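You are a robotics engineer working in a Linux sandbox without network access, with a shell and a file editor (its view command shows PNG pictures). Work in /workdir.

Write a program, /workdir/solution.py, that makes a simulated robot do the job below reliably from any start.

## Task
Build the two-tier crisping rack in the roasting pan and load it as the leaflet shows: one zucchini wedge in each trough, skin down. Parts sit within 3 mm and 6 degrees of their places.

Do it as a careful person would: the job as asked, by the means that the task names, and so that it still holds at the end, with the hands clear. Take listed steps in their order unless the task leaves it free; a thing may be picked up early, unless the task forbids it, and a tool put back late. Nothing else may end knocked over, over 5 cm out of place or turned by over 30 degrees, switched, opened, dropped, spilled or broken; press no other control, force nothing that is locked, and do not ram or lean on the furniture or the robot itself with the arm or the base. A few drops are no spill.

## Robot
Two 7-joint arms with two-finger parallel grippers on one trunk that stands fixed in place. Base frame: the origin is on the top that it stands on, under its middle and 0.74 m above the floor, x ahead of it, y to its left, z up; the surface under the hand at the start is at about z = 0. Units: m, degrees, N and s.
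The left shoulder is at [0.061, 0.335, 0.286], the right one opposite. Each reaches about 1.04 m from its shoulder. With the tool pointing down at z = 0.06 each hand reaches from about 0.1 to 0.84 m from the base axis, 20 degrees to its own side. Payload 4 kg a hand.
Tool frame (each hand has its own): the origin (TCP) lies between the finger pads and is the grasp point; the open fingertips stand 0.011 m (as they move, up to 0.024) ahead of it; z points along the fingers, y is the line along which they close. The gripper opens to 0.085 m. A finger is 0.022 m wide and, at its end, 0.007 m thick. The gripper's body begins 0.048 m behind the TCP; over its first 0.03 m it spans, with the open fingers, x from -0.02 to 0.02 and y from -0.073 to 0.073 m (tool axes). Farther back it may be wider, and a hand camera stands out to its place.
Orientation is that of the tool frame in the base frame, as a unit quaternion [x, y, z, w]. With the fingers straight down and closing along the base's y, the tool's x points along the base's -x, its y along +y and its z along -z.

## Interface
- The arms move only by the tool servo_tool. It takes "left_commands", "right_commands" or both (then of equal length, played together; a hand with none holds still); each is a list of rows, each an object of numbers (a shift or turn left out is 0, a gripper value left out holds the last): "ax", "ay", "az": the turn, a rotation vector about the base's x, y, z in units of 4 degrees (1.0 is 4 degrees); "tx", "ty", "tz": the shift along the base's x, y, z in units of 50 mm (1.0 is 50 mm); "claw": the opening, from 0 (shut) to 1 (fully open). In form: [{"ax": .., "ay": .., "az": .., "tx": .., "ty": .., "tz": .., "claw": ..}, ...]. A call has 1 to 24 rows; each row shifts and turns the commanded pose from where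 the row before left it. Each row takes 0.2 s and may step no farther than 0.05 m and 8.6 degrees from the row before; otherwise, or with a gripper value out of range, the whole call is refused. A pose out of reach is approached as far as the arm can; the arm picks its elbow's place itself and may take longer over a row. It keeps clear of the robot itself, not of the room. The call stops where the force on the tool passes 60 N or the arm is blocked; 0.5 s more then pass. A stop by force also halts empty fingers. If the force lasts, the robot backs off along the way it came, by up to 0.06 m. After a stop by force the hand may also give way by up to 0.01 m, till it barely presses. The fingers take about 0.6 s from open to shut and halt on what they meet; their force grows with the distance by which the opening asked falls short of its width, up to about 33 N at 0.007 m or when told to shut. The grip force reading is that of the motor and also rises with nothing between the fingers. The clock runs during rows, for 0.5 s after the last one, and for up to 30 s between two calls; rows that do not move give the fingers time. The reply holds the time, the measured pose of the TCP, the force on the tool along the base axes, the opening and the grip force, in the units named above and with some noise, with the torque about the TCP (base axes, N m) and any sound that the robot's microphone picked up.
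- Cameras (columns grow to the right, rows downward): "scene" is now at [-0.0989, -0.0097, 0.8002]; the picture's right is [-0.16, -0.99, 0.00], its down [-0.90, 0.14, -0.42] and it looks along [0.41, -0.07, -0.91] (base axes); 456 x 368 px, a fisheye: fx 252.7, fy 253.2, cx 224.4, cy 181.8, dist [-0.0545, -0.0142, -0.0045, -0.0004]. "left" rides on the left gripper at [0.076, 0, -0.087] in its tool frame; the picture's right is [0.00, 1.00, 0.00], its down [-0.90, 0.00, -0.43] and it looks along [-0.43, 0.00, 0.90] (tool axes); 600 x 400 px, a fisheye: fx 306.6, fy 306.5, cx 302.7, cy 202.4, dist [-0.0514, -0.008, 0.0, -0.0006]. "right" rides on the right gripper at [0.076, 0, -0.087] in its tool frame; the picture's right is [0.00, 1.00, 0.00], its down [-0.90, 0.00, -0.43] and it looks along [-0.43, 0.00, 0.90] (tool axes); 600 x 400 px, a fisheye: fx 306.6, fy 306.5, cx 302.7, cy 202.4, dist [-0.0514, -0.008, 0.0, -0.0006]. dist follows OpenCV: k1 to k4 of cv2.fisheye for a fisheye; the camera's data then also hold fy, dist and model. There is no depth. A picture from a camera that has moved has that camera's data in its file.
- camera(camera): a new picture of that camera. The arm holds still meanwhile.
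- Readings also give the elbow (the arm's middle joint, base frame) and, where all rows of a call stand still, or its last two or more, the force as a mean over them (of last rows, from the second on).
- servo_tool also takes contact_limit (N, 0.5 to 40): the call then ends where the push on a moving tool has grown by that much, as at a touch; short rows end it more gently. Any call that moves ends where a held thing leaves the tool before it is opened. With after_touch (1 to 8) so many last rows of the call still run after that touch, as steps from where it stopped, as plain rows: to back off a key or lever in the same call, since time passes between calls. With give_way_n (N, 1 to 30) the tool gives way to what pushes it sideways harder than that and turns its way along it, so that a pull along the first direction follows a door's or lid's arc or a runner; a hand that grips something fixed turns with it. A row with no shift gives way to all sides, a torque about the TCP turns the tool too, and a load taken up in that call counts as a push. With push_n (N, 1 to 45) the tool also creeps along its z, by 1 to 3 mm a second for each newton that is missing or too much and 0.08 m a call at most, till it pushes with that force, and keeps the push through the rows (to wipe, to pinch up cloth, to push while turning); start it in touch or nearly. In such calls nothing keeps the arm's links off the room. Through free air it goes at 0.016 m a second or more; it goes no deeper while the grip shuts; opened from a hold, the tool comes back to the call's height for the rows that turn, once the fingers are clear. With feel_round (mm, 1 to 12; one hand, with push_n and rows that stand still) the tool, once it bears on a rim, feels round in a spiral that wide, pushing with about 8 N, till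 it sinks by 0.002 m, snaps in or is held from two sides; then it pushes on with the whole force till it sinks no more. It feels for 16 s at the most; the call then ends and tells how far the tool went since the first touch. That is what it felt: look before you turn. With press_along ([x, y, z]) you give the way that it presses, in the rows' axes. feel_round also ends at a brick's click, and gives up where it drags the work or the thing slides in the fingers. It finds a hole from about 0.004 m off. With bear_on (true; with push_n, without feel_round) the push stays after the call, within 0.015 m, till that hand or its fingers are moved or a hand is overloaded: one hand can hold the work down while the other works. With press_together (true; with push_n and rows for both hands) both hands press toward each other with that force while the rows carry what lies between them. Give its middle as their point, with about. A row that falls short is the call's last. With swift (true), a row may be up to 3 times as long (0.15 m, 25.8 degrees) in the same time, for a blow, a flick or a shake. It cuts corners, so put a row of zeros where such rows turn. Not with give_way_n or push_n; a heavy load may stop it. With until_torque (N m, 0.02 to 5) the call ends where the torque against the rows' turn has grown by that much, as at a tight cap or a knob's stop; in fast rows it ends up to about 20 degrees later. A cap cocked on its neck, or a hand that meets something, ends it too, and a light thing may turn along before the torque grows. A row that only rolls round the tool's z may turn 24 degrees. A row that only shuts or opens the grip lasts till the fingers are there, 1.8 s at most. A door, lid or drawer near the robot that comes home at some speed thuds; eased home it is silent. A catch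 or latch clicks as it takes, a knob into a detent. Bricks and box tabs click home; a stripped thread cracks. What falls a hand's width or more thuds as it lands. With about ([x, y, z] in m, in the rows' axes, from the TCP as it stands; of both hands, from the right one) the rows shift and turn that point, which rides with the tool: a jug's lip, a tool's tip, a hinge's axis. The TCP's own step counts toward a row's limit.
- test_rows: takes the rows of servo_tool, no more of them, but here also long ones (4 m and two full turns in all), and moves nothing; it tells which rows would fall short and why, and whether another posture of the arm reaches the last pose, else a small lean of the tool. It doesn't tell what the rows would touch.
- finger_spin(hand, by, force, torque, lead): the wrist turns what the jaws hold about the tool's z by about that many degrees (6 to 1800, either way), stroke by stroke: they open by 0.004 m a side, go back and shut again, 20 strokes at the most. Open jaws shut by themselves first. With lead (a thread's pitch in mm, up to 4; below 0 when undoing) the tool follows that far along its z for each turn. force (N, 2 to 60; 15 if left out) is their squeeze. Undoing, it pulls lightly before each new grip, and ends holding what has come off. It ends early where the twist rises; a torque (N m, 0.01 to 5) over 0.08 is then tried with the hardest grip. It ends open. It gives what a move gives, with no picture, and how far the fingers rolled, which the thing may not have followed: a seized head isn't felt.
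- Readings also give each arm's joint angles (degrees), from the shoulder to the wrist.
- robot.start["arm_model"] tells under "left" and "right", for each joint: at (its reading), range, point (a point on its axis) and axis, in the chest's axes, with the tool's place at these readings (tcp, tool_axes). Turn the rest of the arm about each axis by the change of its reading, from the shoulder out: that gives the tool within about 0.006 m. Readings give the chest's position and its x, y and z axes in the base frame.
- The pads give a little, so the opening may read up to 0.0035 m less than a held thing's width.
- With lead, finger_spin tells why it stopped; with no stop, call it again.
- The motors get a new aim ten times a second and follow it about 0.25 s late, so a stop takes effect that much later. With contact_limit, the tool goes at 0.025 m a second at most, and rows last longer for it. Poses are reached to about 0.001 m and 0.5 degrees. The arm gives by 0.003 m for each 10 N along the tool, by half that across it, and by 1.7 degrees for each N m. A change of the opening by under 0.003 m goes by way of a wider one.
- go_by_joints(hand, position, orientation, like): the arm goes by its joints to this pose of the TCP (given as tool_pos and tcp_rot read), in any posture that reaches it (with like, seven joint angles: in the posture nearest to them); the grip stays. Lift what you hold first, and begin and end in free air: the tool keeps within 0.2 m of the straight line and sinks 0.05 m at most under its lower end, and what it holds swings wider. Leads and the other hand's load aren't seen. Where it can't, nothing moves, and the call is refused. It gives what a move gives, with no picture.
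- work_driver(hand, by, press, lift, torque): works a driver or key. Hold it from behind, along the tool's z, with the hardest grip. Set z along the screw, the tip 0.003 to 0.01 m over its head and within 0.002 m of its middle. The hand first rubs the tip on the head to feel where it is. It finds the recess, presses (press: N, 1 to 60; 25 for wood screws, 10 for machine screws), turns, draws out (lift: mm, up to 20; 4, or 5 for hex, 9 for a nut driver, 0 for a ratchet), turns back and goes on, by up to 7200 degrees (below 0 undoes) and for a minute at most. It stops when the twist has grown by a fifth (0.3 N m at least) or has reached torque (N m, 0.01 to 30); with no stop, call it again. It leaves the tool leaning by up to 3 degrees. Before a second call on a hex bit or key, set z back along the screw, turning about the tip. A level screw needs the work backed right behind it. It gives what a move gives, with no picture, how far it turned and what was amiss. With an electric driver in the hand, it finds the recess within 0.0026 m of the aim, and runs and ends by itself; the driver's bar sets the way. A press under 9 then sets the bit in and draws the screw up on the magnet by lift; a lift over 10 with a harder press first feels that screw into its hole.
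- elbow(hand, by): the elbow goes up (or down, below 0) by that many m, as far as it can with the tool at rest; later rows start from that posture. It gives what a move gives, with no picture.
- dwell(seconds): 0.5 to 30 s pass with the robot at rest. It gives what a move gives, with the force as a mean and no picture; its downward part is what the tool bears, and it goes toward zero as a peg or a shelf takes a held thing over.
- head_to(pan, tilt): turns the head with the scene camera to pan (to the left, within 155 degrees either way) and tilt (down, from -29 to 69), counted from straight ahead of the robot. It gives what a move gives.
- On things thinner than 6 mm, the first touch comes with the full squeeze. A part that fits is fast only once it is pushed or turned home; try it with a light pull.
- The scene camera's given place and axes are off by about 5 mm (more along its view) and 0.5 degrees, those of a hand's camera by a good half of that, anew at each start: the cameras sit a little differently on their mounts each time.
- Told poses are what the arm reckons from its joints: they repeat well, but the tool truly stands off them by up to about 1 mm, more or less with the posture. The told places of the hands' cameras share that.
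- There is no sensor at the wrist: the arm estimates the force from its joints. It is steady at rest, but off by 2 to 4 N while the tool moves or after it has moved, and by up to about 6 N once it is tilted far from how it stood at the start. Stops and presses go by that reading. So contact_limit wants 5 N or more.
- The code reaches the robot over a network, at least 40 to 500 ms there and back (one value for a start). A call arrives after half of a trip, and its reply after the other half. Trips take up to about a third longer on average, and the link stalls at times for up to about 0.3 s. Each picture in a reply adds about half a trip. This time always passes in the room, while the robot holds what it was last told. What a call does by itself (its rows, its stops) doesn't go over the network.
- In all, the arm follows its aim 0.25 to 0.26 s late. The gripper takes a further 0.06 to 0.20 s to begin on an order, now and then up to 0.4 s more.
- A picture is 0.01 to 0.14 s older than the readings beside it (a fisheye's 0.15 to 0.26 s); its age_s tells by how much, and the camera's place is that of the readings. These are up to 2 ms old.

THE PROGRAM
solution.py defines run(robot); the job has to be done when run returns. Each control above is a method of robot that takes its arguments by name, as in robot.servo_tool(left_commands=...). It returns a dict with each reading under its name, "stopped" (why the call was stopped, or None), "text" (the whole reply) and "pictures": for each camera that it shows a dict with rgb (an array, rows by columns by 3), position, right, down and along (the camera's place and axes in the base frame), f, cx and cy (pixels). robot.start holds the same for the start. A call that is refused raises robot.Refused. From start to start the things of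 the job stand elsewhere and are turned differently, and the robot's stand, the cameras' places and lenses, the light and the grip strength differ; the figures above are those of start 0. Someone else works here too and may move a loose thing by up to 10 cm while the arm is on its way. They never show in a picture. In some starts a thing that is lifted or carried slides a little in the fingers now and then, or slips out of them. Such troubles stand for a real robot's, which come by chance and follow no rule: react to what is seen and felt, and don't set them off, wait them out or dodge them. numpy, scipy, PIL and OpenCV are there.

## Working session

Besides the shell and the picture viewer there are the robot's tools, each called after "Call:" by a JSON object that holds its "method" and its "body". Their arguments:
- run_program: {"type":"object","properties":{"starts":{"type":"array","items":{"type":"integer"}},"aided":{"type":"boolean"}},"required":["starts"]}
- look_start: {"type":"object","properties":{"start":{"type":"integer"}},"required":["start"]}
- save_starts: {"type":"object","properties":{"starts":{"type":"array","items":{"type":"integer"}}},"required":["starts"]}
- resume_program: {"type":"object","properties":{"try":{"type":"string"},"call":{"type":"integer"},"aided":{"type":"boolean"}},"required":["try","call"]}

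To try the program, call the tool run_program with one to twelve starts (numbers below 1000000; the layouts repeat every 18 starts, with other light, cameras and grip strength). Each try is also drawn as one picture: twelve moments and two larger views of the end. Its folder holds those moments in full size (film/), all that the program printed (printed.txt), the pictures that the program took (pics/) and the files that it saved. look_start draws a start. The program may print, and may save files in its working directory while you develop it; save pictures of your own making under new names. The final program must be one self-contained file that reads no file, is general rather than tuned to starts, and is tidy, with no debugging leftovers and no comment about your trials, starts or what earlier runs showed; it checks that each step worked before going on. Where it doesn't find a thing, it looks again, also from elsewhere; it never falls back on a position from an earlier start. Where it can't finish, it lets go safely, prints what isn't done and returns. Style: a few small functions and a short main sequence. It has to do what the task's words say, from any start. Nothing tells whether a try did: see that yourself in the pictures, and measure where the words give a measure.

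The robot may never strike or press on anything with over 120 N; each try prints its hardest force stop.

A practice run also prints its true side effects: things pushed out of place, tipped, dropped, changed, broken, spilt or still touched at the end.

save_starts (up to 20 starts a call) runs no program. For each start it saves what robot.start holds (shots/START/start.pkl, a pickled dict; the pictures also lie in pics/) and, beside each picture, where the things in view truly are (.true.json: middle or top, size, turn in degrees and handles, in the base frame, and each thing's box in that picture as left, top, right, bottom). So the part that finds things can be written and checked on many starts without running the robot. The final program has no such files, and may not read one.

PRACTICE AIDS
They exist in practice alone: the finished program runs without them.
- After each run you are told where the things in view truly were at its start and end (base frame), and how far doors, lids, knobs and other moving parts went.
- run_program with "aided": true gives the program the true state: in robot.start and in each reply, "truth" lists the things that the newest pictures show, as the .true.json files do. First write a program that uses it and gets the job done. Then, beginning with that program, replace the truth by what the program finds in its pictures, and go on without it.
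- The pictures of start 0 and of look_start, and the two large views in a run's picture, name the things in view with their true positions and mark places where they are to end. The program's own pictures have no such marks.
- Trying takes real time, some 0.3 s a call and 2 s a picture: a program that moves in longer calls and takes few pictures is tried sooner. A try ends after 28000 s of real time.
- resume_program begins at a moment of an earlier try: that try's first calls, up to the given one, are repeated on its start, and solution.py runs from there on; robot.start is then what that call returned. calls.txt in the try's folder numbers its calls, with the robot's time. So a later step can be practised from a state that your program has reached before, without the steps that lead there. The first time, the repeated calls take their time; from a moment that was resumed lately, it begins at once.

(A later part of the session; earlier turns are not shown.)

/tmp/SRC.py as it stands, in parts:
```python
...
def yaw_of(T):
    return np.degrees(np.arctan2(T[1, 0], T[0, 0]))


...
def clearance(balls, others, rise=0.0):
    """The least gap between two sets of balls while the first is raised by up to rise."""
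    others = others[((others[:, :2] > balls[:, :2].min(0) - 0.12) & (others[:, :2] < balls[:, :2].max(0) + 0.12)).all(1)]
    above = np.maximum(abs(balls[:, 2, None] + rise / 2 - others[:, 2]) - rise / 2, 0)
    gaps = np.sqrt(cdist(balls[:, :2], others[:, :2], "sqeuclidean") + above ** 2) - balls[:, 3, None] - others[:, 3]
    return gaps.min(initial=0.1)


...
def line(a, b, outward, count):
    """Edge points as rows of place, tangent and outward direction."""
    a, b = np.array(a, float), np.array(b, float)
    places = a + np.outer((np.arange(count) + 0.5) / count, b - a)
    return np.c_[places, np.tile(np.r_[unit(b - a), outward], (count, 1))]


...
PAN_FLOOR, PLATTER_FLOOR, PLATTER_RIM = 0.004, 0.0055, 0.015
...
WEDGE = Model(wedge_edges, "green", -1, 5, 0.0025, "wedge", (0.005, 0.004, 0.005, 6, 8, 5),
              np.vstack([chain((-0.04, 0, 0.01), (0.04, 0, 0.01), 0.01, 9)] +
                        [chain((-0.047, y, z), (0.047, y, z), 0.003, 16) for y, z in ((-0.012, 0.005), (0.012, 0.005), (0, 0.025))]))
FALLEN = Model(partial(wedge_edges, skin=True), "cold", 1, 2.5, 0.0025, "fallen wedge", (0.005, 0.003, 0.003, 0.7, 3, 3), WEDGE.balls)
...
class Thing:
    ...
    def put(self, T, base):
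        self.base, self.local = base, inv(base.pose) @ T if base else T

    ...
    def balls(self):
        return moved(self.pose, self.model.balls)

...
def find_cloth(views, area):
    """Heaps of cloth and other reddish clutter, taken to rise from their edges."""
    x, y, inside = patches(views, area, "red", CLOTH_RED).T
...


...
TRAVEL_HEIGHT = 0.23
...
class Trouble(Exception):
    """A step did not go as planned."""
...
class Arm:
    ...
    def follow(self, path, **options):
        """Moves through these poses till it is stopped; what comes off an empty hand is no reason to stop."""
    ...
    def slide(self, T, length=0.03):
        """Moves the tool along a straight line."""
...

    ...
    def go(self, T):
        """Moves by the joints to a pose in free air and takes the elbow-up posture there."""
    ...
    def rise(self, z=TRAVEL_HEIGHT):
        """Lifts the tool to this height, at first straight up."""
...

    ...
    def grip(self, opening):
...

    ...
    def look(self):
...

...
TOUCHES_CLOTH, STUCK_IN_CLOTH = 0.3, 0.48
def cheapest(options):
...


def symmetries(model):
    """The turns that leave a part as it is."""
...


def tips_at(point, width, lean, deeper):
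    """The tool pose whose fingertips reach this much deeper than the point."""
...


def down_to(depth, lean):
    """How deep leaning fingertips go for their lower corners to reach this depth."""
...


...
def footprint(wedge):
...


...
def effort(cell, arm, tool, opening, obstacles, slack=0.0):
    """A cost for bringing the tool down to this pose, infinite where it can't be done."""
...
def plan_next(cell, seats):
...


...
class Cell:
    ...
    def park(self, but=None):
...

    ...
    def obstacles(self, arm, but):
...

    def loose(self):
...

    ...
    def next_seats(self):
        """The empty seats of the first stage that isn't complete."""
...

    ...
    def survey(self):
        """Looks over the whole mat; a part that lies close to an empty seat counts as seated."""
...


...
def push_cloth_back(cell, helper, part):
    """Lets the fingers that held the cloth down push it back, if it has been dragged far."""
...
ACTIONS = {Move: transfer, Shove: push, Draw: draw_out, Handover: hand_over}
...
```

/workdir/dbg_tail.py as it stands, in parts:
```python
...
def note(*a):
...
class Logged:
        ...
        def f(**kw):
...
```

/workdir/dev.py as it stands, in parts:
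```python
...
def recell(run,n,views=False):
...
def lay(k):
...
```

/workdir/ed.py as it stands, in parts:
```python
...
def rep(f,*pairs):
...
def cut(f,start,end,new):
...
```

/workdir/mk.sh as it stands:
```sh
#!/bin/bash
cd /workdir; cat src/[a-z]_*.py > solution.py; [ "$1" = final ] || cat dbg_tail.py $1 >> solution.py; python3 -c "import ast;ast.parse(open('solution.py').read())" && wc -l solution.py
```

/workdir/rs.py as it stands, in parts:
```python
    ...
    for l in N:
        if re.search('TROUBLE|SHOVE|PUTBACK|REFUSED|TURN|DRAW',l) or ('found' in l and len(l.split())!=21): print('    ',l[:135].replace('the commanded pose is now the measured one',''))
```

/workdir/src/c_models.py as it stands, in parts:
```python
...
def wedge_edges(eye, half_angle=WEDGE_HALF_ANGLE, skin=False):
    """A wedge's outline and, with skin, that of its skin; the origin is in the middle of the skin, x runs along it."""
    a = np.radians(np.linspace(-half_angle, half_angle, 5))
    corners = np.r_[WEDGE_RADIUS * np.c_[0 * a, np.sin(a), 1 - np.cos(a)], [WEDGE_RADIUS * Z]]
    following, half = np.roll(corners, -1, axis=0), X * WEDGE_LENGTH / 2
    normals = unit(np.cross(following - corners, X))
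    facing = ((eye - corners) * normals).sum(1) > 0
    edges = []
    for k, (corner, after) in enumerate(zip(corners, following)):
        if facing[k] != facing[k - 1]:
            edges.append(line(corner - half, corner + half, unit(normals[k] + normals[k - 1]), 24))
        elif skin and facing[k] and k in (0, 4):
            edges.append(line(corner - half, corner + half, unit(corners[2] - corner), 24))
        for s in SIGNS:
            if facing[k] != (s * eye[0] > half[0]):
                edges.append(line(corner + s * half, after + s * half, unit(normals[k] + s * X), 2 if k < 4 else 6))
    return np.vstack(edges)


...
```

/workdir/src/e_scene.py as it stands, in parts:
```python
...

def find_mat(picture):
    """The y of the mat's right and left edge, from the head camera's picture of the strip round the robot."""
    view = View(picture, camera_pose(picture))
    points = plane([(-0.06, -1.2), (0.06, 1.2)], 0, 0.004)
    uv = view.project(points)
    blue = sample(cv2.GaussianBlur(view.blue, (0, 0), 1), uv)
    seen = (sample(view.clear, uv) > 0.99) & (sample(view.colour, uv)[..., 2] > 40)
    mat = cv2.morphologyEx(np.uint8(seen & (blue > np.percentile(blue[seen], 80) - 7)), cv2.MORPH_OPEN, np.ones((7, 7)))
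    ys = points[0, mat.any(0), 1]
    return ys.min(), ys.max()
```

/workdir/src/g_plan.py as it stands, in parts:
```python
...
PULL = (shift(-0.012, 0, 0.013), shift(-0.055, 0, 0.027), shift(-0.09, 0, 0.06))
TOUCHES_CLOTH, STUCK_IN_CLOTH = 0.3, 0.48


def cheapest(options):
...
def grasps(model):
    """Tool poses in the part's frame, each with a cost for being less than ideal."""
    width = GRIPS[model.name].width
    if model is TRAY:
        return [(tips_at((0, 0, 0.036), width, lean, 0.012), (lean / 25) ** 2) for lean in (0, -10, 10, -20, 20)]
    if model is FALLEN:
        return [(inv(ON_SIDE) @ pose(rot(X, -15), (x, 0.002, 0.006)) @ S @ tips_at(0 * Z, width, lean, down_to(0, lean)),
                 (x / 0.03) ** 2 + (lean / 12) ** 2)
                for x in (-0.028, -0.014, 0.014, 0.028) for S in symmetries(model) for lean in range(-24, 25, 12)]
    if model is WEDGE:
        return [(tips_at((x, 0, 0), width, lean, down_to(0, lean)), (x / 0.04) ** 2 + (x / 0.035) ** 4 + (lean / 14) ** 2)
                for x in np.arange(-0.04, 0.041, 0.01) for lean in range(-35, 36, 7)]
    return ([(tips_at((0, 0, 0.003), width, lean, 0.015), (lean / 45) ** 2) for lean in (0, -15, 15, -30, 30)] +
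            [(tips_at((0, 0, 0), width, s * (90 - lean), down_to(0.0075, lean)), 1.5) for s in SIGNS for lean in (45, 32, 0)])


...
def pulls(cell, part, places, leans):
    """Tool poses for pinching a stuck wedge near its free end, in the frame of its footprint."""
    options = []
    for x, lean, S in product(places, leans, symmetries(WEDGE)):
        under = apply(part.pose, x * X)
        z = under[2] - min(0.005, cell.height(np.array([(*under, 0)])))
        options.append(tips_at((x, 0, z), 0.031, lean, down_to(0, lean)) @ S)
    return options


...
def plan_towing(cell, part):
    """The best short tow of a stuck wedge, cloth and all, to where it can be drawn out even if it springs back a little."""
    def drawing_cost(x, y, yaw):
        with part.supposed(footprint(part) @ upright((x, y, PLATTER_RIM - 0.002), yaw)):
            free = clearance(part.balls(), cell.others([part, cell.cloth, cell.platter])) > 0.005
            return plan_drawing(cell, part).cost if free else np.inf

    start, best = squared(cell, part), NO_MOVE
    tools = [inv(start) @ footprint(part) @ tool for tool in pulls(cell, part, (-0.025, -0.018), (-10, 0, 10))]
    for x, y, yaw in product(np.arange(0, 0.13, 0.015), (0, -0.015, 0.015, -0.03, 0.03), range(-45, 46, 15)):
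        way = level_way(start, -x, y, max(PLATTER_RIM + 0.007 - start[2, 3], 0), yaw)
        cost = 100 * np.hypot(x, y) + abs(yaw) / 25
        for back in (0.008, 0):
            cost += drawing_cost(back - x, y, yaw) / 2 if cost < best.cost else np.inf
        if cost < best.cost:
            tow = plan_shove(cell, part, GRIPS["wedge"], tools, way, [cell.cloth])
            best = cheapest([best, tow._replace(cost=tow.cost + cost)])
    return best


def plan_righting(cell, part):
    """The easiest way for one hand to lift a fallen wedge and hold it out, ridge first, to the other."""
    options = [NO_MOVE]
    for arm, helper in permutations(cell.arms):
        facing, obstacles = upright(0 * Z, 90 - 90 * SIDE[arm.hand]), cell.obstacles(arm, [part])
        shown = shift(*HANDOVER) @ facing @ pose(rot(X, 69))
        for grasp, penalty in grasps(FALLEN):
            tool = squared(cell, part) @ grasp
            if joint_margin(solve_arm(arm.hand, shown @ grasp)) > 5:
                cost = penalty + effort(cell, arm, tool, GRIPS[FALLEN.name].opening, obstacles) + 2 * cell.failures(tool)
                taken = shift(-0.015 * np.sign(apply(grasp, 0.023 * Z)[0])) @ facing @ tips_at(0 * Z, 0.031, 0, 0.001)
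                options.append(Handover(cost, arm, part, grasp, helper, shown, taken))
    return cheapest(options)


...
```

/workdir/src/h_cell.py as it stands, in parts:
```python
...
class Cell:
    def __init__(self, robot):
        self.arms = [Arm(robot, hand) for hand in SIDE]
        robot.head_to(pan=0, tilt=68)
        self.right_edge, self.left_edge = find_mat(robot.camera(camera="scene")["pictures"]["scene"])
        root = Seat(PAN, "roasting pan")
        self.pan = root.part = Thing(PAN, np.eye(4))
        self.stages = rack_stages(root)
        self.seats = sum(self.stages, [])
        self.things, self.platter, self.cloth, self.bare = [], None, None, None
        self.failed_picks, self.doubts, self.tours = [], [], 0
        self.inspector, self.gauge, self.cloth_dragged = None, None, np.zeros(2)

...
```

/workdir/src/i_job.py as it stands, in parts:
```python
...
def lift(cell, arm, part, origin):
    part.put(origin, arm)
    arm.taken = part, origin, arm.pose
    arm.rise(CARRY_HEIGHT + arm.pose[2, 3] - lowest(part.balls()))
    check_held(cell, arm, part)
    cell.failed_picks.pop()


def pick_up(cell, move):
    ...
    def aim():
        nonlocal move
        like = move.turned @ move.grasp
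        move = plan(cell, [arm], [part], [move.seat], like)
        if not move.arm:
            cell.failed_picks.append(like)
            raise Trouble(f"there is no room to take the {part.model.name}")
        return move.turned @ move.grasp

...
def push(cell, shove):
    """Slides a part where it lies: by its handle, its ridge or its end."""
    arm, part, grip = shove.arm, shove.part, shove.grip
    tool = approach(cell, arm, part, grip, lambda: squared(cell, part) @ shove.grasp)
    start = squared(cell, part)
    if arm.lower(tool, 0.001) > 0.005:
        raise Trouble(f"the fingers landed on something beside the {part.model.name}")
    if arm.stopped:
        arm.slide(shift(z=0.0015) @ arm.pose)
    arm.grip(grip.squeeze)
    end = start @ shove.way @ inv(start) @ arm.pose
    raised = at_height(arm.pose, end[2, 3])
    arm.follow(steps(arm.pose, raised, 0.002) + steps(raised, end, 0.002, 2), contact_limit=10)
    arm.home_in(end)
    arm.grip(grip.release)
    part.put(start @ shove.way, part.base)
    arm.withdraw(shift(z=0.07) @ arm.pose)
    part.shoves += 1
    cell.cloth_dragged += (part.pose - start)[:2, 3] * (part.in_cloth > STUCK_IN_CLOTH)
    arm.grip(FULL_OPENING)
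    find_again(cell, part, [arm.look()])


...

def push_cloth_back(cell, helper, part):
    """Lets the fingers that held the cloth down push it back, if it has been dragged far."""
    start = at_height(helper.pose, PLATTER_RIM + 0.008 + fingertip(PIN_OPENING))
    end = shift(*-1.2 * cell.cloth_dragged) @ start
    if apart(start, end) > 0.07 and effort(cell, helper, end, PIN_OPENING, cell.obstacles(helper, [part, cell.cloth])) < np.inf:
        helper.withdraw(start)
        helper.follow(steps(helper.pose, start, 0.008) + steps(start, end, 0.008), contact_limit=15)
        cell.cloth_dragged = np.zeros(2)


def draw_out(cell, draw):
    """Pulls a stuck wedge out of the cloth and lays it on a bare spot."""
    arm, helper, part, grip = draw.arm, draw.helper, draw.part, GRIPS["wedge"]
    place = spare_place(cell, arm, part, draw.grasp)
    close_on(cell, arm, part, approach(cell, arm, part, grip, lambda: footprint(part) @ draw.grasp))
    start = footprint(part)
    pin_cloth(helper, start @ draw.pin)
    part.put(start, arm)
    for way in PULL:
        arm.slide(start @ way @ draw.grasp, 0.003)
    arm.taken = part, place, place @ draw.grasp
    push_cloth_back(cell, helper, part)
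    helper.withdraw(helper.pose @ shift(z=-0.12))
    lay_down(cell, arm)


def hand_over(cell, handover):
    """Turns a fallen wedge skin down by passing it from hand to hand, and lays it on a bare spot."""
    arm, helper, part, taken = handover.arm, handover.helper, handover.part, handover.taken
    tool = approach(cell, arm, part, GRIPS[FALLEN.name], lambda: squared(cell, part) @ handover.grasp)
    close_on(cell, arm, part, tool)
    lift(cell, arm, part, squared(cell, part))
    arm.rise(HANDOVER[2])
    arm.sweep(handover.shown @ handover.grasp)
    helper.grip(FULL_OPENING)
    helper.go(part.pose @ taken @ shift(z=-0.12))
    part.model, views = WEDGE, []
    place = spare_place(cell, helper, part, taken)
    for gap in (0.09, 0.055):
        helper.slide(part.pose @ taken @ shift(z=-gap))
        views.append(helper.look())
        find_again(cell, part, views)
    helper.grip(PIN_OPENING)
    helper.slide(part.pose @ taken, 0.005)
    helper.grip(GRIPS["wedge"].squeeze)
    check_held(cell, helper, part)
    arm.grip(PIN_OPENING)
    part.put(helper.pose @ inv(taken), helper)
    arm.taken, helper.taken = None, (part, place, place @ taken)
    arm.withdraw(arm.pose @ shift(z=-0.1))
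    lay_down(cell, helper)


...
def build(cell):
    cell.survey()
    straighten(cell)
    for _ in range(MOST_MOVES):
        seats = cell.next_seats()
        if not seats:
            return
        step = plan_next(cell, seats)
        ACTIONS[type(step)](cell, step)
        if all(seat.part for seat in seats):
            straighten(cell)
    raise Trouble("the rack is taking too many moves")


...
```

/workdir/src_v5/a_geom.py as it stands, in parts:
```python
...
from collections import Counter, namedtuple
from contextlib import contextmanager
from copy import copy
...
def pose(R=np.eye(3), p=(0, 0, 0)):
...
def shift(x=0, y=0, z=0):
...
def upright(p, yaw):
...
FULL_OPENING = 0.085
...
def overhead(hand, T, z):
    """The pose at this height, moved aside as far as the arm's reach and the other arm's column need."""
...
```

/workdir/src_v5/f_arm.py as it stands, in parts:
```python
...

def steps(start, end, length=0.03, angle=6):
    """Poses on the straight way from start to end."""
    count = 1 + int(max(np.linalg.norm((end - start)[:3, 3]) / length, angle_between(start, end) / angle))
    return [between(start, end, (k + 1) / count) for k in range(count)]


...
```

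```bash
cd /workdir && cp -r src src_v6 && cat ed.py && cat > e10.py <<'E'
from ed import *
rep('c', '''    facing = ((eye - corners) * normals).sum(1) > 0
    edges = []
    for k, (corner, after)''', '''    facing = ((eye - corners) * normals).sum(1) > 0
    bleed = 0.0009 * np.clip(eye[0] / half[0], -1, 1) * X  # the colour reaches farther at the end that faces the camera
    edges = []
    for k, (corner, after)''',
 '''line(corner + s * half, after + s * half, unit''', '''line(corner + s * half + bleed, after + s * half + bleed, unit''')
rep('g', '''for S in symmetries(model) for lean in range(-24, 25, 12)]''', '''for S in symmetries(model) for lean in (0, -18, 18, -24, 24)]''',
 '''(x / 0.035) ** 4 + (lean / 14) ** 2)
                for x in np.arange(-0.04, 0.041, 0.01) for lean in range(-35, 36, 7)]''',
 '''(x / 0.035) ** 4 + (lean / 16) ** 2)
                for x in np.arange(-0.04, 0.041, 0.01) for lean in (0, -3, 3, -17, 17, -23, 23, -29, 29, -35, 35)]''',
 '''TOUCHES_CLOTH, STUCK_IN_CLOTH = 0.3, 0.48
''', '''TOUCHES_CLOTH, STUCK_IN_CLOTH = 0.3, 0.48
SLIPPERY_LEAN = (5, 14)  # between these leans the corners of the pads let a wedge roll out
''',
 '''        options.append(tips_at((x, 0, z), 0.031, lean, down_to(0, lean)) @ S)
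    return options
''', '''        tool = tips_at((x, 0, z), 0.031, lean, down_to(0, lean)) @ S
        against_wedge = np.degrees(np.arcsin(abs((footprint(part) @ tool)[:3, 2] @ part.pose[:3, 0])))
        if not SLIPPERY_LEAN[0] < against_wedge < SLIPPERY_LEAN[1]:
            options.append(tool)
    return options
''', '''(-0.025, -0.018), (-10, 0, 10))]''', '''(-0.025, -0.018), range(-14, 15, 7))]''',
 '''def plan_righting(cell, part):''', '''def plan_pinching(cell, here, there):
    """The arm and the tool's pose for pinching the heap of cloth here and drawing it there."""
    tools = [tips_at((*here, PLATTER_RIM + 0.006), 0, 0, 0) @ upright(0 * Z, yaw) for yaw in range(0, 360, 30)]
    cost, arm, tool = cheapest((sum(effort(cell, arm, T, FULL_OPENING, obstacles, 0.004) for T in (tool, shift(*there - here) @ tool)),
                                arm, tool) for arm in cell.arms for obstacles in [cell.obstacles(arm, [cell.cloth])] for tool in tools)
    if cost == np.inf:
        raise Trouble("the cloth is out of reach")
    return arm, tool


def plan_righting(cell, part):''')
rep('e', '''def find_mat(picture):''', '''def heap_middle(cloth, near):
    """The middle of the heap of cloth that lies round this place."""
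    points = np.r_[cloth.balls()[:, :2], [near]]
    for _ in range(8):
        near = points[np.hypot(*(points - near).T) < 0.16].mean(0)
    return near


def find_mat(picture):''')
rep('h', '''self.inspector, self.gauge, self.cloth_dragged = None, None, np.zeros(2)''', '''self.inspector, self.gauge, self.cloth_home = None, None, None''')
rep('f', '''def steps(start, end''', '''class NoRoom(Trouble):
    """A closer look has ruled out the planned grip; nothing has been touched."""


def steps(start, end''')
rep('i', '''raise Trouble(f"there is no room to take the''', '''raise NoRoom(f"there is no room to take the''',
 '''    part.put(origin, arm)
    arm.taken = part, origin, arm.pose
''', '''    part.put(origin, arm)
    if part.model is not FALLEN:
        part.local[1, 3] = 0
    arm.taken = part, origin, arm.pose
''', '''    cell.cloth_dragged += (part.pose - start)[:2, 3] * (part.in_cloth > STUCK_IN_CLOTH)
''', '', '''    push_cloth_back(cell, helper, part)
''', '')
cut('i', 'def push_cloth_back', 'def draw_out', '')
rep('i', '''def hand_over(cell, handover):''', '''def restore_cloth(cell):
    """Draws the heap of cloth back to where it lay, if freeing a wedge has dragged it off."""
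    home, cell.cloth_home = cell.cloth_home, None
    viewer, above = plan_pinching(cell, home, home)
    for _ in range(3):
        cell.park(but=viewer)
        viewer.rise()
        viewer.grip(FULL_OPENING)
        viewer.go(overhead(viewer.hand, above, 0.3))
        here = heap_middle(find_cloth([viewer.look()], [home - 0.25, home + 0.25]), home)
        if np.hypot(*(here - home)) < 0.02:
            return
        arm, tool = plan_pinching(cell, here, home)
        cell.park(but=arm)
        arm.go(overhead(arm.hand, tool, TRAVEL_HEIGHT))
        arm.slide(shift(z=0.08) @ tool)
        arm.follow(steps(arm.pose, tool, 0.005), contact_limit=8)
        arm.grip(0)
        arm.follow(steps(arm.pose, shift(*home - here, 0.01) @ arm.pose, 0.006), contact_limit=15)
        arm.grip(FULL_OPENING)
        arm.rise()


def hand_over(cell, handover):''',
'''        seats = cell.next_seats()
        if not seats:
            return
        step = plan_next(cell, seats)
        ACTIONS[type(step)](cell, step)
''', '''        if cell.cloth_home is not None and all(part.in_cloth < TOUCHES_CLOTH for part in cell.loose()):
            restore_cloth(cell)
        seats = cell.next_seats()
        if not seats:
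            return
        step = plan_next(cell, seats)
        if cell.cloth_home is None and step.part.in_cloth >= TOUCHES_CLOTH:
            cell.cloth_home = heap_middle(cell.cloth, step.part.pose[:2, 3])
        with suppress(NoRoom):
            ACTIONS[type(step)](cell, step)
''')
rep('a', 'from contextlib import contextmanager', 'from contextlib import contextmanager, suppress')
E
python3 e10.py; sed -n 1,94p src/a_geom.py; cat t69.py; cat t75.py
```

```text
import sys
def rep(f,*pairs):
    p='/workdir/'+(f if '.' in f else [x for x in __import__('glob').glob('src/%s_*.py'%f)][0]); s=open(p).read()
    for a,b in zip(pairs[::2],pairs[1::2]):
        assert s.count(a)==1,(f,s.count(a),a[:70]); s=s.replace(a,b)
    open(p,'w').write(s)
def cut(f,start,end,new):
    "replace from start up to (not including) end; end None = to the file's end"
    p='/workdir/'+(f if '.' in f else [x for x in __import__('glob').glob('src/%s_*.py'%f)][0]); s=open(p).read()
    assert s.count(start)==1,(f,s.count(start),start); i=s.index(start); j=len(s) if end is None else s.index(end,i+1)
    open(p,'w').write(s[:i]+new+s[j:])
"""Builds the two-tier crisping rack in the roasting pan and loads it with zucchini wedges."""
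from collections import Counter, namedtuple
from contextlib import contextmanager, suppress
from copy import copy
from functools import lru_cache, partial
from itertools import islice, permutations, product

import cv2
import numpy as np
from scipy.spatial.distance import cdist
from scipy.spatial.transform import Rotation

# ---------------------------------------------------------------- poses (4 x 4, m, degrees)

X, Y, Z = np.eye(3)
SIGNS = (-1, 1)


def turn(vector):
    return cv2.Rodrigues(np.asarray(vector, float))[0]


def rot(axis, degrees):
    return turn(axis * np.radians(degrees))


def pose(R=np.eye(3), p=(0, 0, 0)):
    T = np.eye(4)
    T[:3, :3], T[:3, 3] = R, p
    return T


def shift(x=0, y=0, z=0):
    return pose(p=(x, y, z))


def upright(p, yaw):
    return pose(rot(Z, yaw), p)


def apply(T, points):
    return np.asarray(points, float) @ T[:3, :3].T + T[:3, 3]


def inv(T):
    return np.linalg.inv(T)


def yaw_of(T):
    return np.degrees(np.arctan2(T[1, 0], T[0, 0]))


def tilt_of(T):
    """The angle between a frame's z axis and the vertical line."""
    return np.degrees(np.arccos(min(abs(T[2, 2]), 1)))


def rotation_between(A, B):
    return np.degrees(Rotation.from_matrix(B[:3, :3] @ A[:3, :3].T).as_rotvec())


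def angle_between(A, B):
    return np.degrees(np.arccos(np.clip(((A[:3, :3] * B[:3, :3]).sum() - 1) / 2, -1, 1)))


def between(A, B, share):
    return pose(turn(np.radians(rotation_between(A, B)) * share) @ A[:3, :3], A[:3, 3] + (B - A)[:3, 3] * share)


def at_height(T, z):
    return shift(z=z - T[2, 3]) @ T


def apart(A, B):
    return np.linalg.norm(A[:2, 3] - B[:2, 3])


def unit(v):
    return v / (np.linalg.norm(v, axis=-1, keepdims=True) + 1e-12)


def chain(a, b, radius, count):
    """Balls (x, y, z, radius) in a row from a to b."""
    return np.c_[np.linspace(a, b, count), np.full(count, radius)]


def moved(T, balls):
    return np.c_[apply(T, balls[:, :3]), balls[:, 3]]


def lowest(balls):
    return (balls[:, 2] - balls[:, 3]).min()


from dev import *
# each wedge alone: what would be done
for k,c in layouts():
    if sys.argv[1:] and str(k) not in sys.argv[1:]: continue
    ws=[p for p in c.loose() if p.model is WEDGE]
    for p in ws:
        m=np.mean(p.red,axis=1); p.in_cloth=m.max()
        if m.argmax()==0: p.local=p.local@pose(rot(Z,180))
    tray=[p for p in c.loose() if p.model is TRAY][0]; c.seats[0].take(tray,c.seats[0].pose); seats=c.next_seats()
    rest=[t for t in c.things if t.model is not WEDGE]; s=''
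    for p in ws:
        c.things=rest+[p]; t0=time.time()
        try: st=plan_next(c,seats)
        except Trouble: s+=' NONE(%.2f,%.2f)'%tuple(p.pose[:2,3]); continue
        if type(st) is Move: s+=' %.1f%s'%(st.cost,'' if st.seat.base else 'detour')
        elif type(st) is Shove: s+=' %s(%s %.1f %s %d %.0fs)'%('Tow' if p.in_cloth>0.48 else 'Shove',st.arm.hand[0],st.cost,(st.way[:3,3]*1000).round().astype(int).tolist(),yaw_of(st.way),time.time()-t0)
        else: s+=' Draw(%s %.1f lean %d pin %d)'%(st.arm.hand[0],st.cost,tilt_of(st.grasp),tilt_of(st.pin))
    print('L%d'%k,s,flush=True)
from dev import *
for run,n in (('038_start11',629),('039_start10',559)):
    c,V=recell(run,n,True)
    for p in c.loose():
        if p.model is WEDGE:
            p.local=max((p.pose@S for S in symmetries(WEDGE)),key=partial(in_cloth,V)); p.in_cloth=in_cloth(V,p.pose)
    t=time.time(); s=plan_next(c,c.next_seats()); print(run,type(s).__name__,s.cost,s.part.pose[:3,3],time.time()-t)
    if type(s) is Shove:
        print(s.way[:3,3],yaw_of(s.way)); s.part.local=squared(c,s.part)@s.way; print(s.part.pose[:3,3]); s.part.local[2,3]=0.012
        d=plan_drawing(c,s.part); print(d.cost,tilt_of(d.grasp),tilt_of(d.pin),d.grasp[:3,3])
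```

```bash
cd /workdir && cat > e11.py <<'E'
from ed import *
cut('i','def restore_cloth','def hand_over','''def restore_cloth(cell):
    """Draws the heap of cloth back to where it lay, if freeing a wedge has dragged it off."""
    home, cell.cloth_home = cell.cloth_home, None
    arm, above = plan_pinching(cell, cell.arms, home, home)
    cell.park(but=arm)
    for _ in range(3):
        arm.grip(FULL_OPENING)
        arm.rise()
        arm.go(overhead(arm.hand, above, 0.3))
        here = heap_middle(find_cloth([arm.look()], [home - 0.25, home + 0.25]), home)
        if np.hypot(*(here - home)) < 0.02:
            return
        _, tool = plan_pinching(cell, [arm], here, home)
        arm.go(overhead(arm.hand, tool, TRAVEL_HEIGHT))
        arm.slide(shift(z=0.08) @ tool)
        arm.follow(steps(arm.pose, tool, 0.005), contact_limit=8)
        arm.grip(0)
        arm.follow(steps(arm.pose, shift(*home - here, 0.01) @ arm.pose, 0.006), contact_limit=15)
    arm.grip(FULL_OPENING)


''')
rep('g','def plan_pinching(cell, here, there):','def plan_pinching(cell, arms, here, there):','arm, tool) for arm in cell.arms for obstacles in [cell.obstacles(arm, [cell.cloth])]','arm, tool) for arm in arms for obstacles in [cell.obstacles(arm, [cell.cloth])]')
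E
python3 e11.py; sed -n 60,100p dev.py; cat > t85.py <<'E'
from dev import *
for run,n in (('050_start65',70),('050_start65',660),('050_start63',70),('050_start61',70),('039_start10',70)):
    c,V=recell(run,n,True)
    y0=round((c.platter.pose[1,3]-0.3)*200)/200
    h=heap_middle(c.cloth,np.array([0.25,y0+0.46])); print(run,n,h,y0+0.56)
    a,T=plan_pinching(c,c.arms,h,h); print(a.hand,yaw_of(T),overhead(a.hand,T,0.3)[:3,3])
E
(python3 t85.py > t85.out 2>&1 &) ; timeout 550 python3 t69.py; cat t85.out
```

```text
def getlog(run):
    if run not in _LOG: _LOG.clear(); _LOG[run]=log(run)
    return _LOG[run]
def mkview(run,rec):
    n,cam,gain,tool,w=rec; o=getlog(run)[n][2]; hand,p=list(o['pictures'].items())[0]
    a=Arm.__new__(Arm); a.mount,a.gain=inv(tool)@cam,gain; v=a.view(p,tool,w); v.truth=o.get('truth',[]); v.tool=tool; v.hand=hand; v.n=n; v.w=w; return v
MODELS={m.name:m for m in (PAN,TRAY,POST,WEDGE,FALLEN,PLATTER,LEAFLET,CLOTH)}
def rawlog(run):
    f=open(glob.glob(f'/workdir/runs/{run}*/log.pkl')[0],'rb'); L=[]
    while True:
        try: L.append(pickle.load(f))
        except EOFError: return L
def getlog(run):
    if run not in _LOG: _LOG.clear(); _LOG[run]=rawlog(run)
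    return _LOG[run]
def mkview(run,rec):
    n,cam,gain,tool,w=rec; o=getlog(run)[n][2]; hand,p=list(o['pictures'].items())[0]; p={**p,'rgb':cv2.imdecode(p['rgb'],1)}
    a=Arm.__new__(Arm); a.mount,a.gain=inv(tool)@cam,gain; v=a.view(p,tool,w); v.truth=o.get('truth',[]); v.tool=tool; v.hand=hand; v.n=n; v.w=w; return v
def inspections(runs):
    for run in runs:
        F=fits(run)
        for k,f in enumerate(F[:-1]):
            if f['name']=='roasting pan' and len(f['views'])>=2 and F[k+1]['name']=='tray' and F[k+1]['n']==f['n']:
                yield run,f,[mkview(run,r) for r in f['views']],[Thing(MODELS[n],T) for n,T,b in f['things'] if b],F[k+1]['after']
R13=['013_start%d'%s for s in range(8)]
class FA:
    def __init__(s,h): s.hand=h
def blank():
    c=Cell.__new__(Cell); c.arms=[FA(h) for h in SIDE]; c.failed_picks=[]; c.doubts=[]; c.tours=0
    root=Seat(PAN,'pan'); c.pan=root.part=Thing(PAN,np.eye(4)); c.stages=rack_stages(root); c.seats=sum(c.stages,[]); c.things=[]; return c
def recell(run,n,views=False):
    "the cell as it was known at the last record up to call n"
    F=[f for f in fits(run) if f['n']<=n]; sv=[f for f in F if f['name']=='survey'][-1]; c=blank()
    c.right_edge,c.left_edge=sv['edges']; V=[mkview(run,r) for r in sv['views']]
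    area=[(0.03,c.right_edge+0.02),(0.6,c.left_edge-0.02)]
    c.cloth,c.bare=find_cloth(V,area),patches(V,area,'blue',10)
    th=F[-1]['things']; c.pan.local=th[0][1]; c.things=[c.pan]+[Thing(MODELS[n],T) for n,T,b in th[1:] if n!='cloth']+[c.cloth]; c.platter=c.things[1]
    for seat in c.seats:
        for t,(n,T,b) in zip(c.things,th):
            if b and seat.base.part and not seat.part and t.model is seat.model and not t.base and seat.misfit(t)<3.5: seat.take(t,T)
    return (c,V) if views else c
L0  1.1 0.6 0.7 0.4 0.7 0.6 Draw(r 3.2 lean 27 pin 15) 0.5
L1  0.7 2.8 0.8 0.3 0.3 0.9 2.4 Shove(l 6.4 [0, -19, 0] 0 5s)
L2  1.0 0.7 0.6 0.8 1.4 3.4 Shove(r 5.9 [0, -12, 0] 0 5s) 0.8
L3  0.4 4.3 1.5 3.2 0.3 0.9 0.6 Shove(l 6.0 [0, -19, -1] 0 5s)
L4  0.9 3.1 1.2 1.9 2.3 1.2 1.0 2.0
L5  0.4 0.3 1.1 0.5 0.4 Shove(l 6.3 [0, -19, -1] 0 5s) 0.6 Draw(r 2.5 lean 27 pin 15)
L6  1.4 0.6 1.8 2.3 0.4 0.7 0.9 0.6
L7  Shove(r 6.9 [0, 12, 0] 0 3s) 1.8 5.9 0.9 0.6 Draw(r 3.8 lean 36 pin 7) 0.9 Shove(l 4.4 [0, -12, -1] 0 4s)
L8  1.0 1.2 5.0 1.9 0.6 2.6 1.7 2.4
L9  0.4 0.5 0.8 NONE(0.14,0.24) 0.6 0.9 Draw(r 3.5 lean 27 pin 15) Shove(r 4.2 [0, -12, 0] 0 5s)
L10  1.1 2.1 1.2 0.8 2.1 0.9 1.0 Tow(l 15.0 [-120, 0, -11] 0 9s)
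L11  1.3 0.8 0.4 Tow(l 8.1 [-31, 1, 13] 44 4s) 0.5 1.9 1.9 4.4
L12  0.4 0.4 1.9 0.7 0.4 1.7 1.4 4.5
L13  0.5 1.2 0.4 Shove(l 4.2 [0, -19, 0] 0 5s) 0.5 0.7 0.6 Draw(r 2.0 lean 27 pin 7)
L14  0.5 0.5 0.6 5.4 3.4 2.7 1.7 Shove(l 4.6 [0, -12, 0] 0 3s)
L15  2.5 1.5 0.8 0.6 0.8 3.0 1.5 0.7
L16  0.7 0.6 2.6 1.1 0.7 0.4 0.8 1.4
L17  2.4 0.7 Shove(l 3.9 [0, -19, -1] 0 4s) 0.7 0.6 0.6 2.2 0.7
050_start65 70 [0.2888 0.7971] 0.785
left 59.99999999999999 [0.2888 0.7971 0.3   ]
050_start65 660 [0.2645 0.7451] 0.785
left 59.99999999999999 [0.2645 0.7451 0.3   ]
050_start63 70 [0.2988 0.5445] 0.525
left 30.00000000000003 [0.2988 0.5445 0.3   ]
050_start61 70 [0.2942 0.6437] 0.635
left 59.99999999999999 [0.2942 0.6437 0.3   ]
039_start10 70 [0.2925 0.8469] 0.8350000000000001
left 59.99999999999999 [0.2925 0.8469 0.3   ]
```

```bash
cd /workdir && sed -n 100,140p dev.py; cat t74.py; python3 t74.py 050_start63 684 "(0.143,0.238)" | head -60
```

```text
    return (c,V) if views else c
def insp():
    for d in pickle.load(open('/workdir/insp.pkl','rb')):
        V=[]
        for (n,cam,gain,tool,w),(hand,p) in zip(d['recs'],d['pics']):
            a=Arm.__new__(Arm); a.mount,a.gain=inv(tool)@cam,gain; v=a.view({**p,'rgb':cv2.imdecode(p['rgb'],1)},tool,w); v.hand=hand; v.tool=tool; V.append(v)
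        d['V']=V; d['T']=[Thing(MODELS[n],T) for n,T in d['things']]; yield d
def layouts():
    for k,d in sorted(pickle.load(open('/workdir/lay.pkl','rb')).items()):
        c=blank(); c.right_edge,c.left_edge=d['edges']; c.pan.local=d['things'][0][1]; c.bare=d['bare']; c.cloth=Thing(CLOTH._replace(balls=d['cloth']),np.eye(4))
        c.things=[c.pan]+[Thing(MODELS[n],T) for n,T,s in d['things'][1:]]+[c.cloth]; c.platter=c.things[1]
        for t,(n,T,s),r in zip(c.things,d['things'],d['red']): t.red=r
        c.truth=d['truth']; yield k,c
def why(cell, arm, tool, opening, obstacles):
    q = solve_arm(arm.hand, tool)
    fingers, hand = moved(tool, finger_balls(opening)), moved(tool, hand_balls(opening)); links = arm_at(arm.hand, q)[1]; body = np.r_[hand, links]
    return 'q %s marg %.0f/%.0f fing %.1f body %.1f self %.1f low %.1f floor %.1f'%(q.round().astype(int).tolist(),joint_margin(q), joint_margin(solve_arm(arm.hand, shift(z=0.06) @ tool)),1000*clearance(fingers, obstacles, 0.1),1000*clearance(body, obstacles, 0.1),1000*clearance(hand, np.r_[arm_base(arm.hand), links[:7]]),1000*(lowest(hand)-0.02),1000*cell.height(fingers))
def lay(k):
    c=dict(layouts())[k]
    for p in c.loose():
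        if p.model is WEDGE:
            m=np.mean(p.red,axis=1); p.in_cloth=m.max()
            if m.argmax()==0: p.local=p.local@pose(rot(Z,180))
    return c
from dev import *
c=recell(sys.argv[1],int(sys.argv[2])); xy=eval(sys.argv[3])
p=min([p for p in c.loose() if p.model is WEDGE],key=lambda p:np.hypot(*(p.pose[:2,3]-xy)))
print(p.pose[:3,3],yaw_of(p.pose),c.platter.pose[:3,3],yaw_of(c.platter.pose))
seats=c.next_seats()
for arm in c.arms:
    ob=c.obstacles(arm,[p]); rows=[]
    for g,pen in grasps(WEDGE):
        pc=best_place(c,arm,seats,g,ob)[0]
        for S in symmetries(WEDGE):
            T=squared(c,p)@S@g
            rows.append((effort(c,arm,T,0.036,ob),pc,pen,T,g))
    print(arm.hand,'pickable',sum(r[0]<np.inf for r in rows),'both',sum(r[0]+r[1]<np.inf for r in rows))
    for e,pc,pen,T,g in sorted(rows,key=lambda r:r[0]+r[2])[:6]: print('  %.1f place %.1f pen %.1f'%(e,pc,pen),'yaw %.0f lean %.0f off %.0f'%(yaw_of(T),tilt_of(g)*np.sign(g[0,2]),apply(g,Z*0.023)[0]*1000),why(c,arm,T,0.036,ob))
f=plan_freeing(c,p,seats); print('free',f.cost, f.arm and (f.arm.hand,f.way[:3,3],yaw_of(f.way)))
f=plan_detour(c,p,seats); print('detour',f.cost, f.arm and (f.arm.hand,f.seat.pose[:3,3]))
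[ 0.143   0.236  -0.0007] 79.19433258651124 [0.3207 0.26   0.    ] 1.1597497208135412
left pickable 15 both 15
  1.8 place 0.3 pen 3.6 yaw -102 lean -29 off 23 q [-76, 38, 139, 17, 29, 9] marg 4/6 fing 24.1 body 28.4 self 100.0 low 11.4 floor 1.9
  2.2 place 0.3 pen 3.4 yaw -102 lean -29 off 13 q [-75, 38, 141, 19, 28, 8] marg 2/4 fing 22.0 body 27.0 self 62.0 low 11.0 floor 1.5
  2.5 place 0.2 pen 3.2 yaw -102 lean -23 off 32 q [-74, 35, 143, 17, 23, 11] marg 0/3 fing 25.6 body 30.9 self 96.8 low 13.8 floor 2.2
  1.5 place 0.3 pen 4.4 yaw -102 lean -29 off 33 q [-77, 38, 138, 16, 31, 9] marg 5/7 fing 26.3 body 29.8 self 100.0 low 11.8 floor 2.3
  2.7 place 0.3 pen 3.3 yaw -102 lean -29 off 3 q [-74, 38, 143, 21, 26, 6] marg 0/2 fing 19.9 body 25.8 self 53.4 low 10.6 floor 1.1
  1.7 place 0.4 pen 4.9 yaw -103 lean -35 off 14 q [-78, 42, 136, 17, 35, 7] marg 7/8 fing 22.7 body 25.4 self 67.6 low 8.6 floor 1.5
right pickable 9 both 9
  0.9 place 0.2 pen 1.2 yaw 78 lean 17 off -11 q [80, 45, 100, 8, 20, -6] marg 8/16 fing 20.8 body 18.1 self 100.0 low 14.6 floor 1.3
  1.1 place 0.2 pen 1.1 yaw 78 lean 17 off -1 q [80, 46, 98, 7, 21, -5] marg 9/17 fing 18.7 body 10.9 self 100.0 low 14.2 floor 0.9
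  1.0 place 0.3 pen 1.5 yaw 78 lean 17 off -21 q [80, 44, 102, 8, 19, -6] marg 7/15 fing 22.9 body 25.6 self 100.0 low 15.0 floor 1.7
  2.0 place 0.2 pen 1.2 yaw 78 lean 17 off 9 q [80, 47, 96, 7, 23, -5] marg 11/19 fing 16.6 body 4.3 self 100.0 low 13.8 floor 0.5
  1.1 place 0.3 pen 2.2 yaw 78 lean 17 off -31 q [80, 43, 104, 9, 18, -7] marg 6/14 fing 25.0 body 31.7 self 100.0 low 15.4 floor 2.1
  1.4 place 0.3 pen 2.7 yaw 79 lean 3 off -40 q [80, 48, 89, 5, 42, -2] marg 30/38 fing 26.1 body 5.9 self 100.0 low 17.6 floor 2.0
free 12.300688107110846 ('right', array([ 0.    , -0.006 ,  0.0003]), np.float64(3.0146482340897816e-15))
detour 4.66643621596595 ('right', array([0.078, 0.164, 0.   ]))
```

```bash
cd /workdir && cat > t86.py <<'E'
from dev import *
c=lay(9); p=min([p for p in c.loose() if p.model is WEDGE],key=lambda p:np.hypot(*(p.pose[:2,3]-(0.14,0.24))))
print(p.pose,p.in_cloth,[(t.model.name,t.pose[:3,3].round(3).tolist(),round(clearance(p.balls(),t.balls()),3)) for t in c.things if t is not p and clearance(p.balls(),t.balls())<0.03])
E
python3 t86.py; cat > x19.py <<'E'
def run(robot):
    global _R
    _R = R = Logged(robot)
    cell = Cell(R); cell.survey()
    cell.cloth_home = np.array([0.2888, 0.7971])
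    g = globals(); f = heap_middle
    def hm(c, n): r = f(c, n); print('middle', r, [(t['name'], t['centre']) for t in R.truth if 'shirt' in t['name'] or 'platter' in t['name']]); return r
    g['heap_middle'] = hm
    restore_cloth(cell)
    cell.park()
E
./mk.sh x19.py
```

```text
[[-0.1853  0.9819  0.0401  0.1424]
 [-0.9823 -0.1862  0.0194  0.2379]
 [ 0.0265 -0.0358  0.999  -0.0006]
 [ 0.      0.      0.      1.    ]] 0.0 [('platter', [0.32, 0.266, 0.002], np.float64(0.028)), ('post', [0.165, 0.188, 0.048], np.float64(0.014))]
1832 solution.py
```

Call:
{"method": "resume_program", "body": {"try": "050_start65", "call": 276, "aided": true}}

```text
start 65: the program ran to its end; ended at 574 s after 87 calls; force stops 0; side effects: none; picture: runs/053_start65/film.png
truly, at the start (base frame, m): roasting pan middle [0.321, 0.224, 0.012], turned -83.0 degrees; trough tray middle [0.28, -0.1, 0.036], turned -90.0 degrees; zucchini wedge middle [0.154, 0.561, 0.015], turned -179.0 degrees; zucchini wedge middle [0.25, 0.687, 0.023], turned -40.0 degrees; zucchini wedge middle [0.131, 0.441, 0.015], turned -179.0 degrees; zucchini wedge middle [0.482, 0.565, 0.015], turned -179.0 degrees; trough tray middle [0.418, -0.1, 0.036], turned -90.0 degrees; zucchini wedge middle [0.384, 0.605, 0.028], turned -89.0 degrees; zucchini wedge middle [0.383, 0.549, 0.028], turned -94.0 degrees; zucchini wedge middle [0.378, 0.5, 0.028], turned -87.0 degrees; zucchini wedge middle [0.229, 0.507, 0.028], turned -158.0 degrees; rack post middle [0.096, -0.209, 0.037], turned -124.0 degrees; rack post middle [0.099, 0.181, 0.037], turned 39.0 degrees; rack post middle [0.122, -0.075, 0.037], turned 104.0 degrees; rack post middle [0.139, 0.074, 0.037], turned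 155.0 degrees; rack board middle [0.33, -0.1, 0.013], turned -90.0 degrees
truly, at the end (base frame, m): roasting pan middle [0.321, 0.224, 0.012], turned -83.0 degrees; trough tray middle [0.28, -0.1, 0.036], turned -90.0 degrees; zucchini wedge middle [0.314, 0.259, 0.026], turned 97.0 degrees; zucchini wedge middle [0.17, 0.638, 0.017], turned 6.0 degrees; zucchini wedge middle [0.131, 0.441, 0.015], turned -179.0 degrees; zucchini wedge middle [0.482, 0.565, 0.015], turned -179.0 degrees; trough tray middle [0.32, 0.224, 0.028], turned -83.0 degrees; zucchini wedge middle [0.331, 0.136, 0.026], turned -83.0 degrees; zucchini wedge middle [0.308, 0.311, 0.026], turned -83.0 degrees; zucchini wedge middle [0.324, 0.189, 0.026], turned -83.0 degrees; zucchini wedge middle [0.23, 0.507, 0.028], turned -158.0 degrees; rack post middle [0.096, -0.209, 0.037], turned -124.0 degrees; rack post middle [0.099, 0.181, 0.037], turned 39.0 degrees; rack post middle [0.122, -0.075, 0.037], turned 104.0 degrees; rack post middle [0.139, 0.074, 0.037], turned 155.0 degrees; orange t-shirt middle [0.287, 0.787, 0.02], its own corners (two of the hem, then the upper outer ends) [[0.395, 0.804, 0.002], [0.333, 0.83, 0.002], [0.279, 0.919, 0.001], [0.265, 0.665, 0.001]], the middle of its top edge [0.184, 0.814, 0.002], 32% lying open
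middle [0.24871844 0.7533305 ] [('orange t-shirt', [0.243, 0.742, 0.026])]
middle [0.27209527 0.77308695] [('orange t-shirt', [0.274, 0.769, 0.021])]
middle [0.27905223 0.78481217] [('orange t-shirt', [0.287, 0.787, 0.02])]
```

```bash
cd /workdir && cat >> dbg_tail.py <<'E'
def _hm(c, n, _f=heap_middle):
    r = _f(c, n); note('HEAP', r.round(3).tolist(), [t['centre'] for t in _R.truth if 'shirt' in t['name']]); return r
heap_middle = _hm
E
sed -i 's/TROUBLE|SHOVE|PUTBACK|REFUSED|TURN|DRAW/TROUBLE|SHOVE|PUTBACK|REFUSED|HANDOVER|DRAW|HEAP/' rs.py; ./mk.sh
```

```text
1825 solution.py
```

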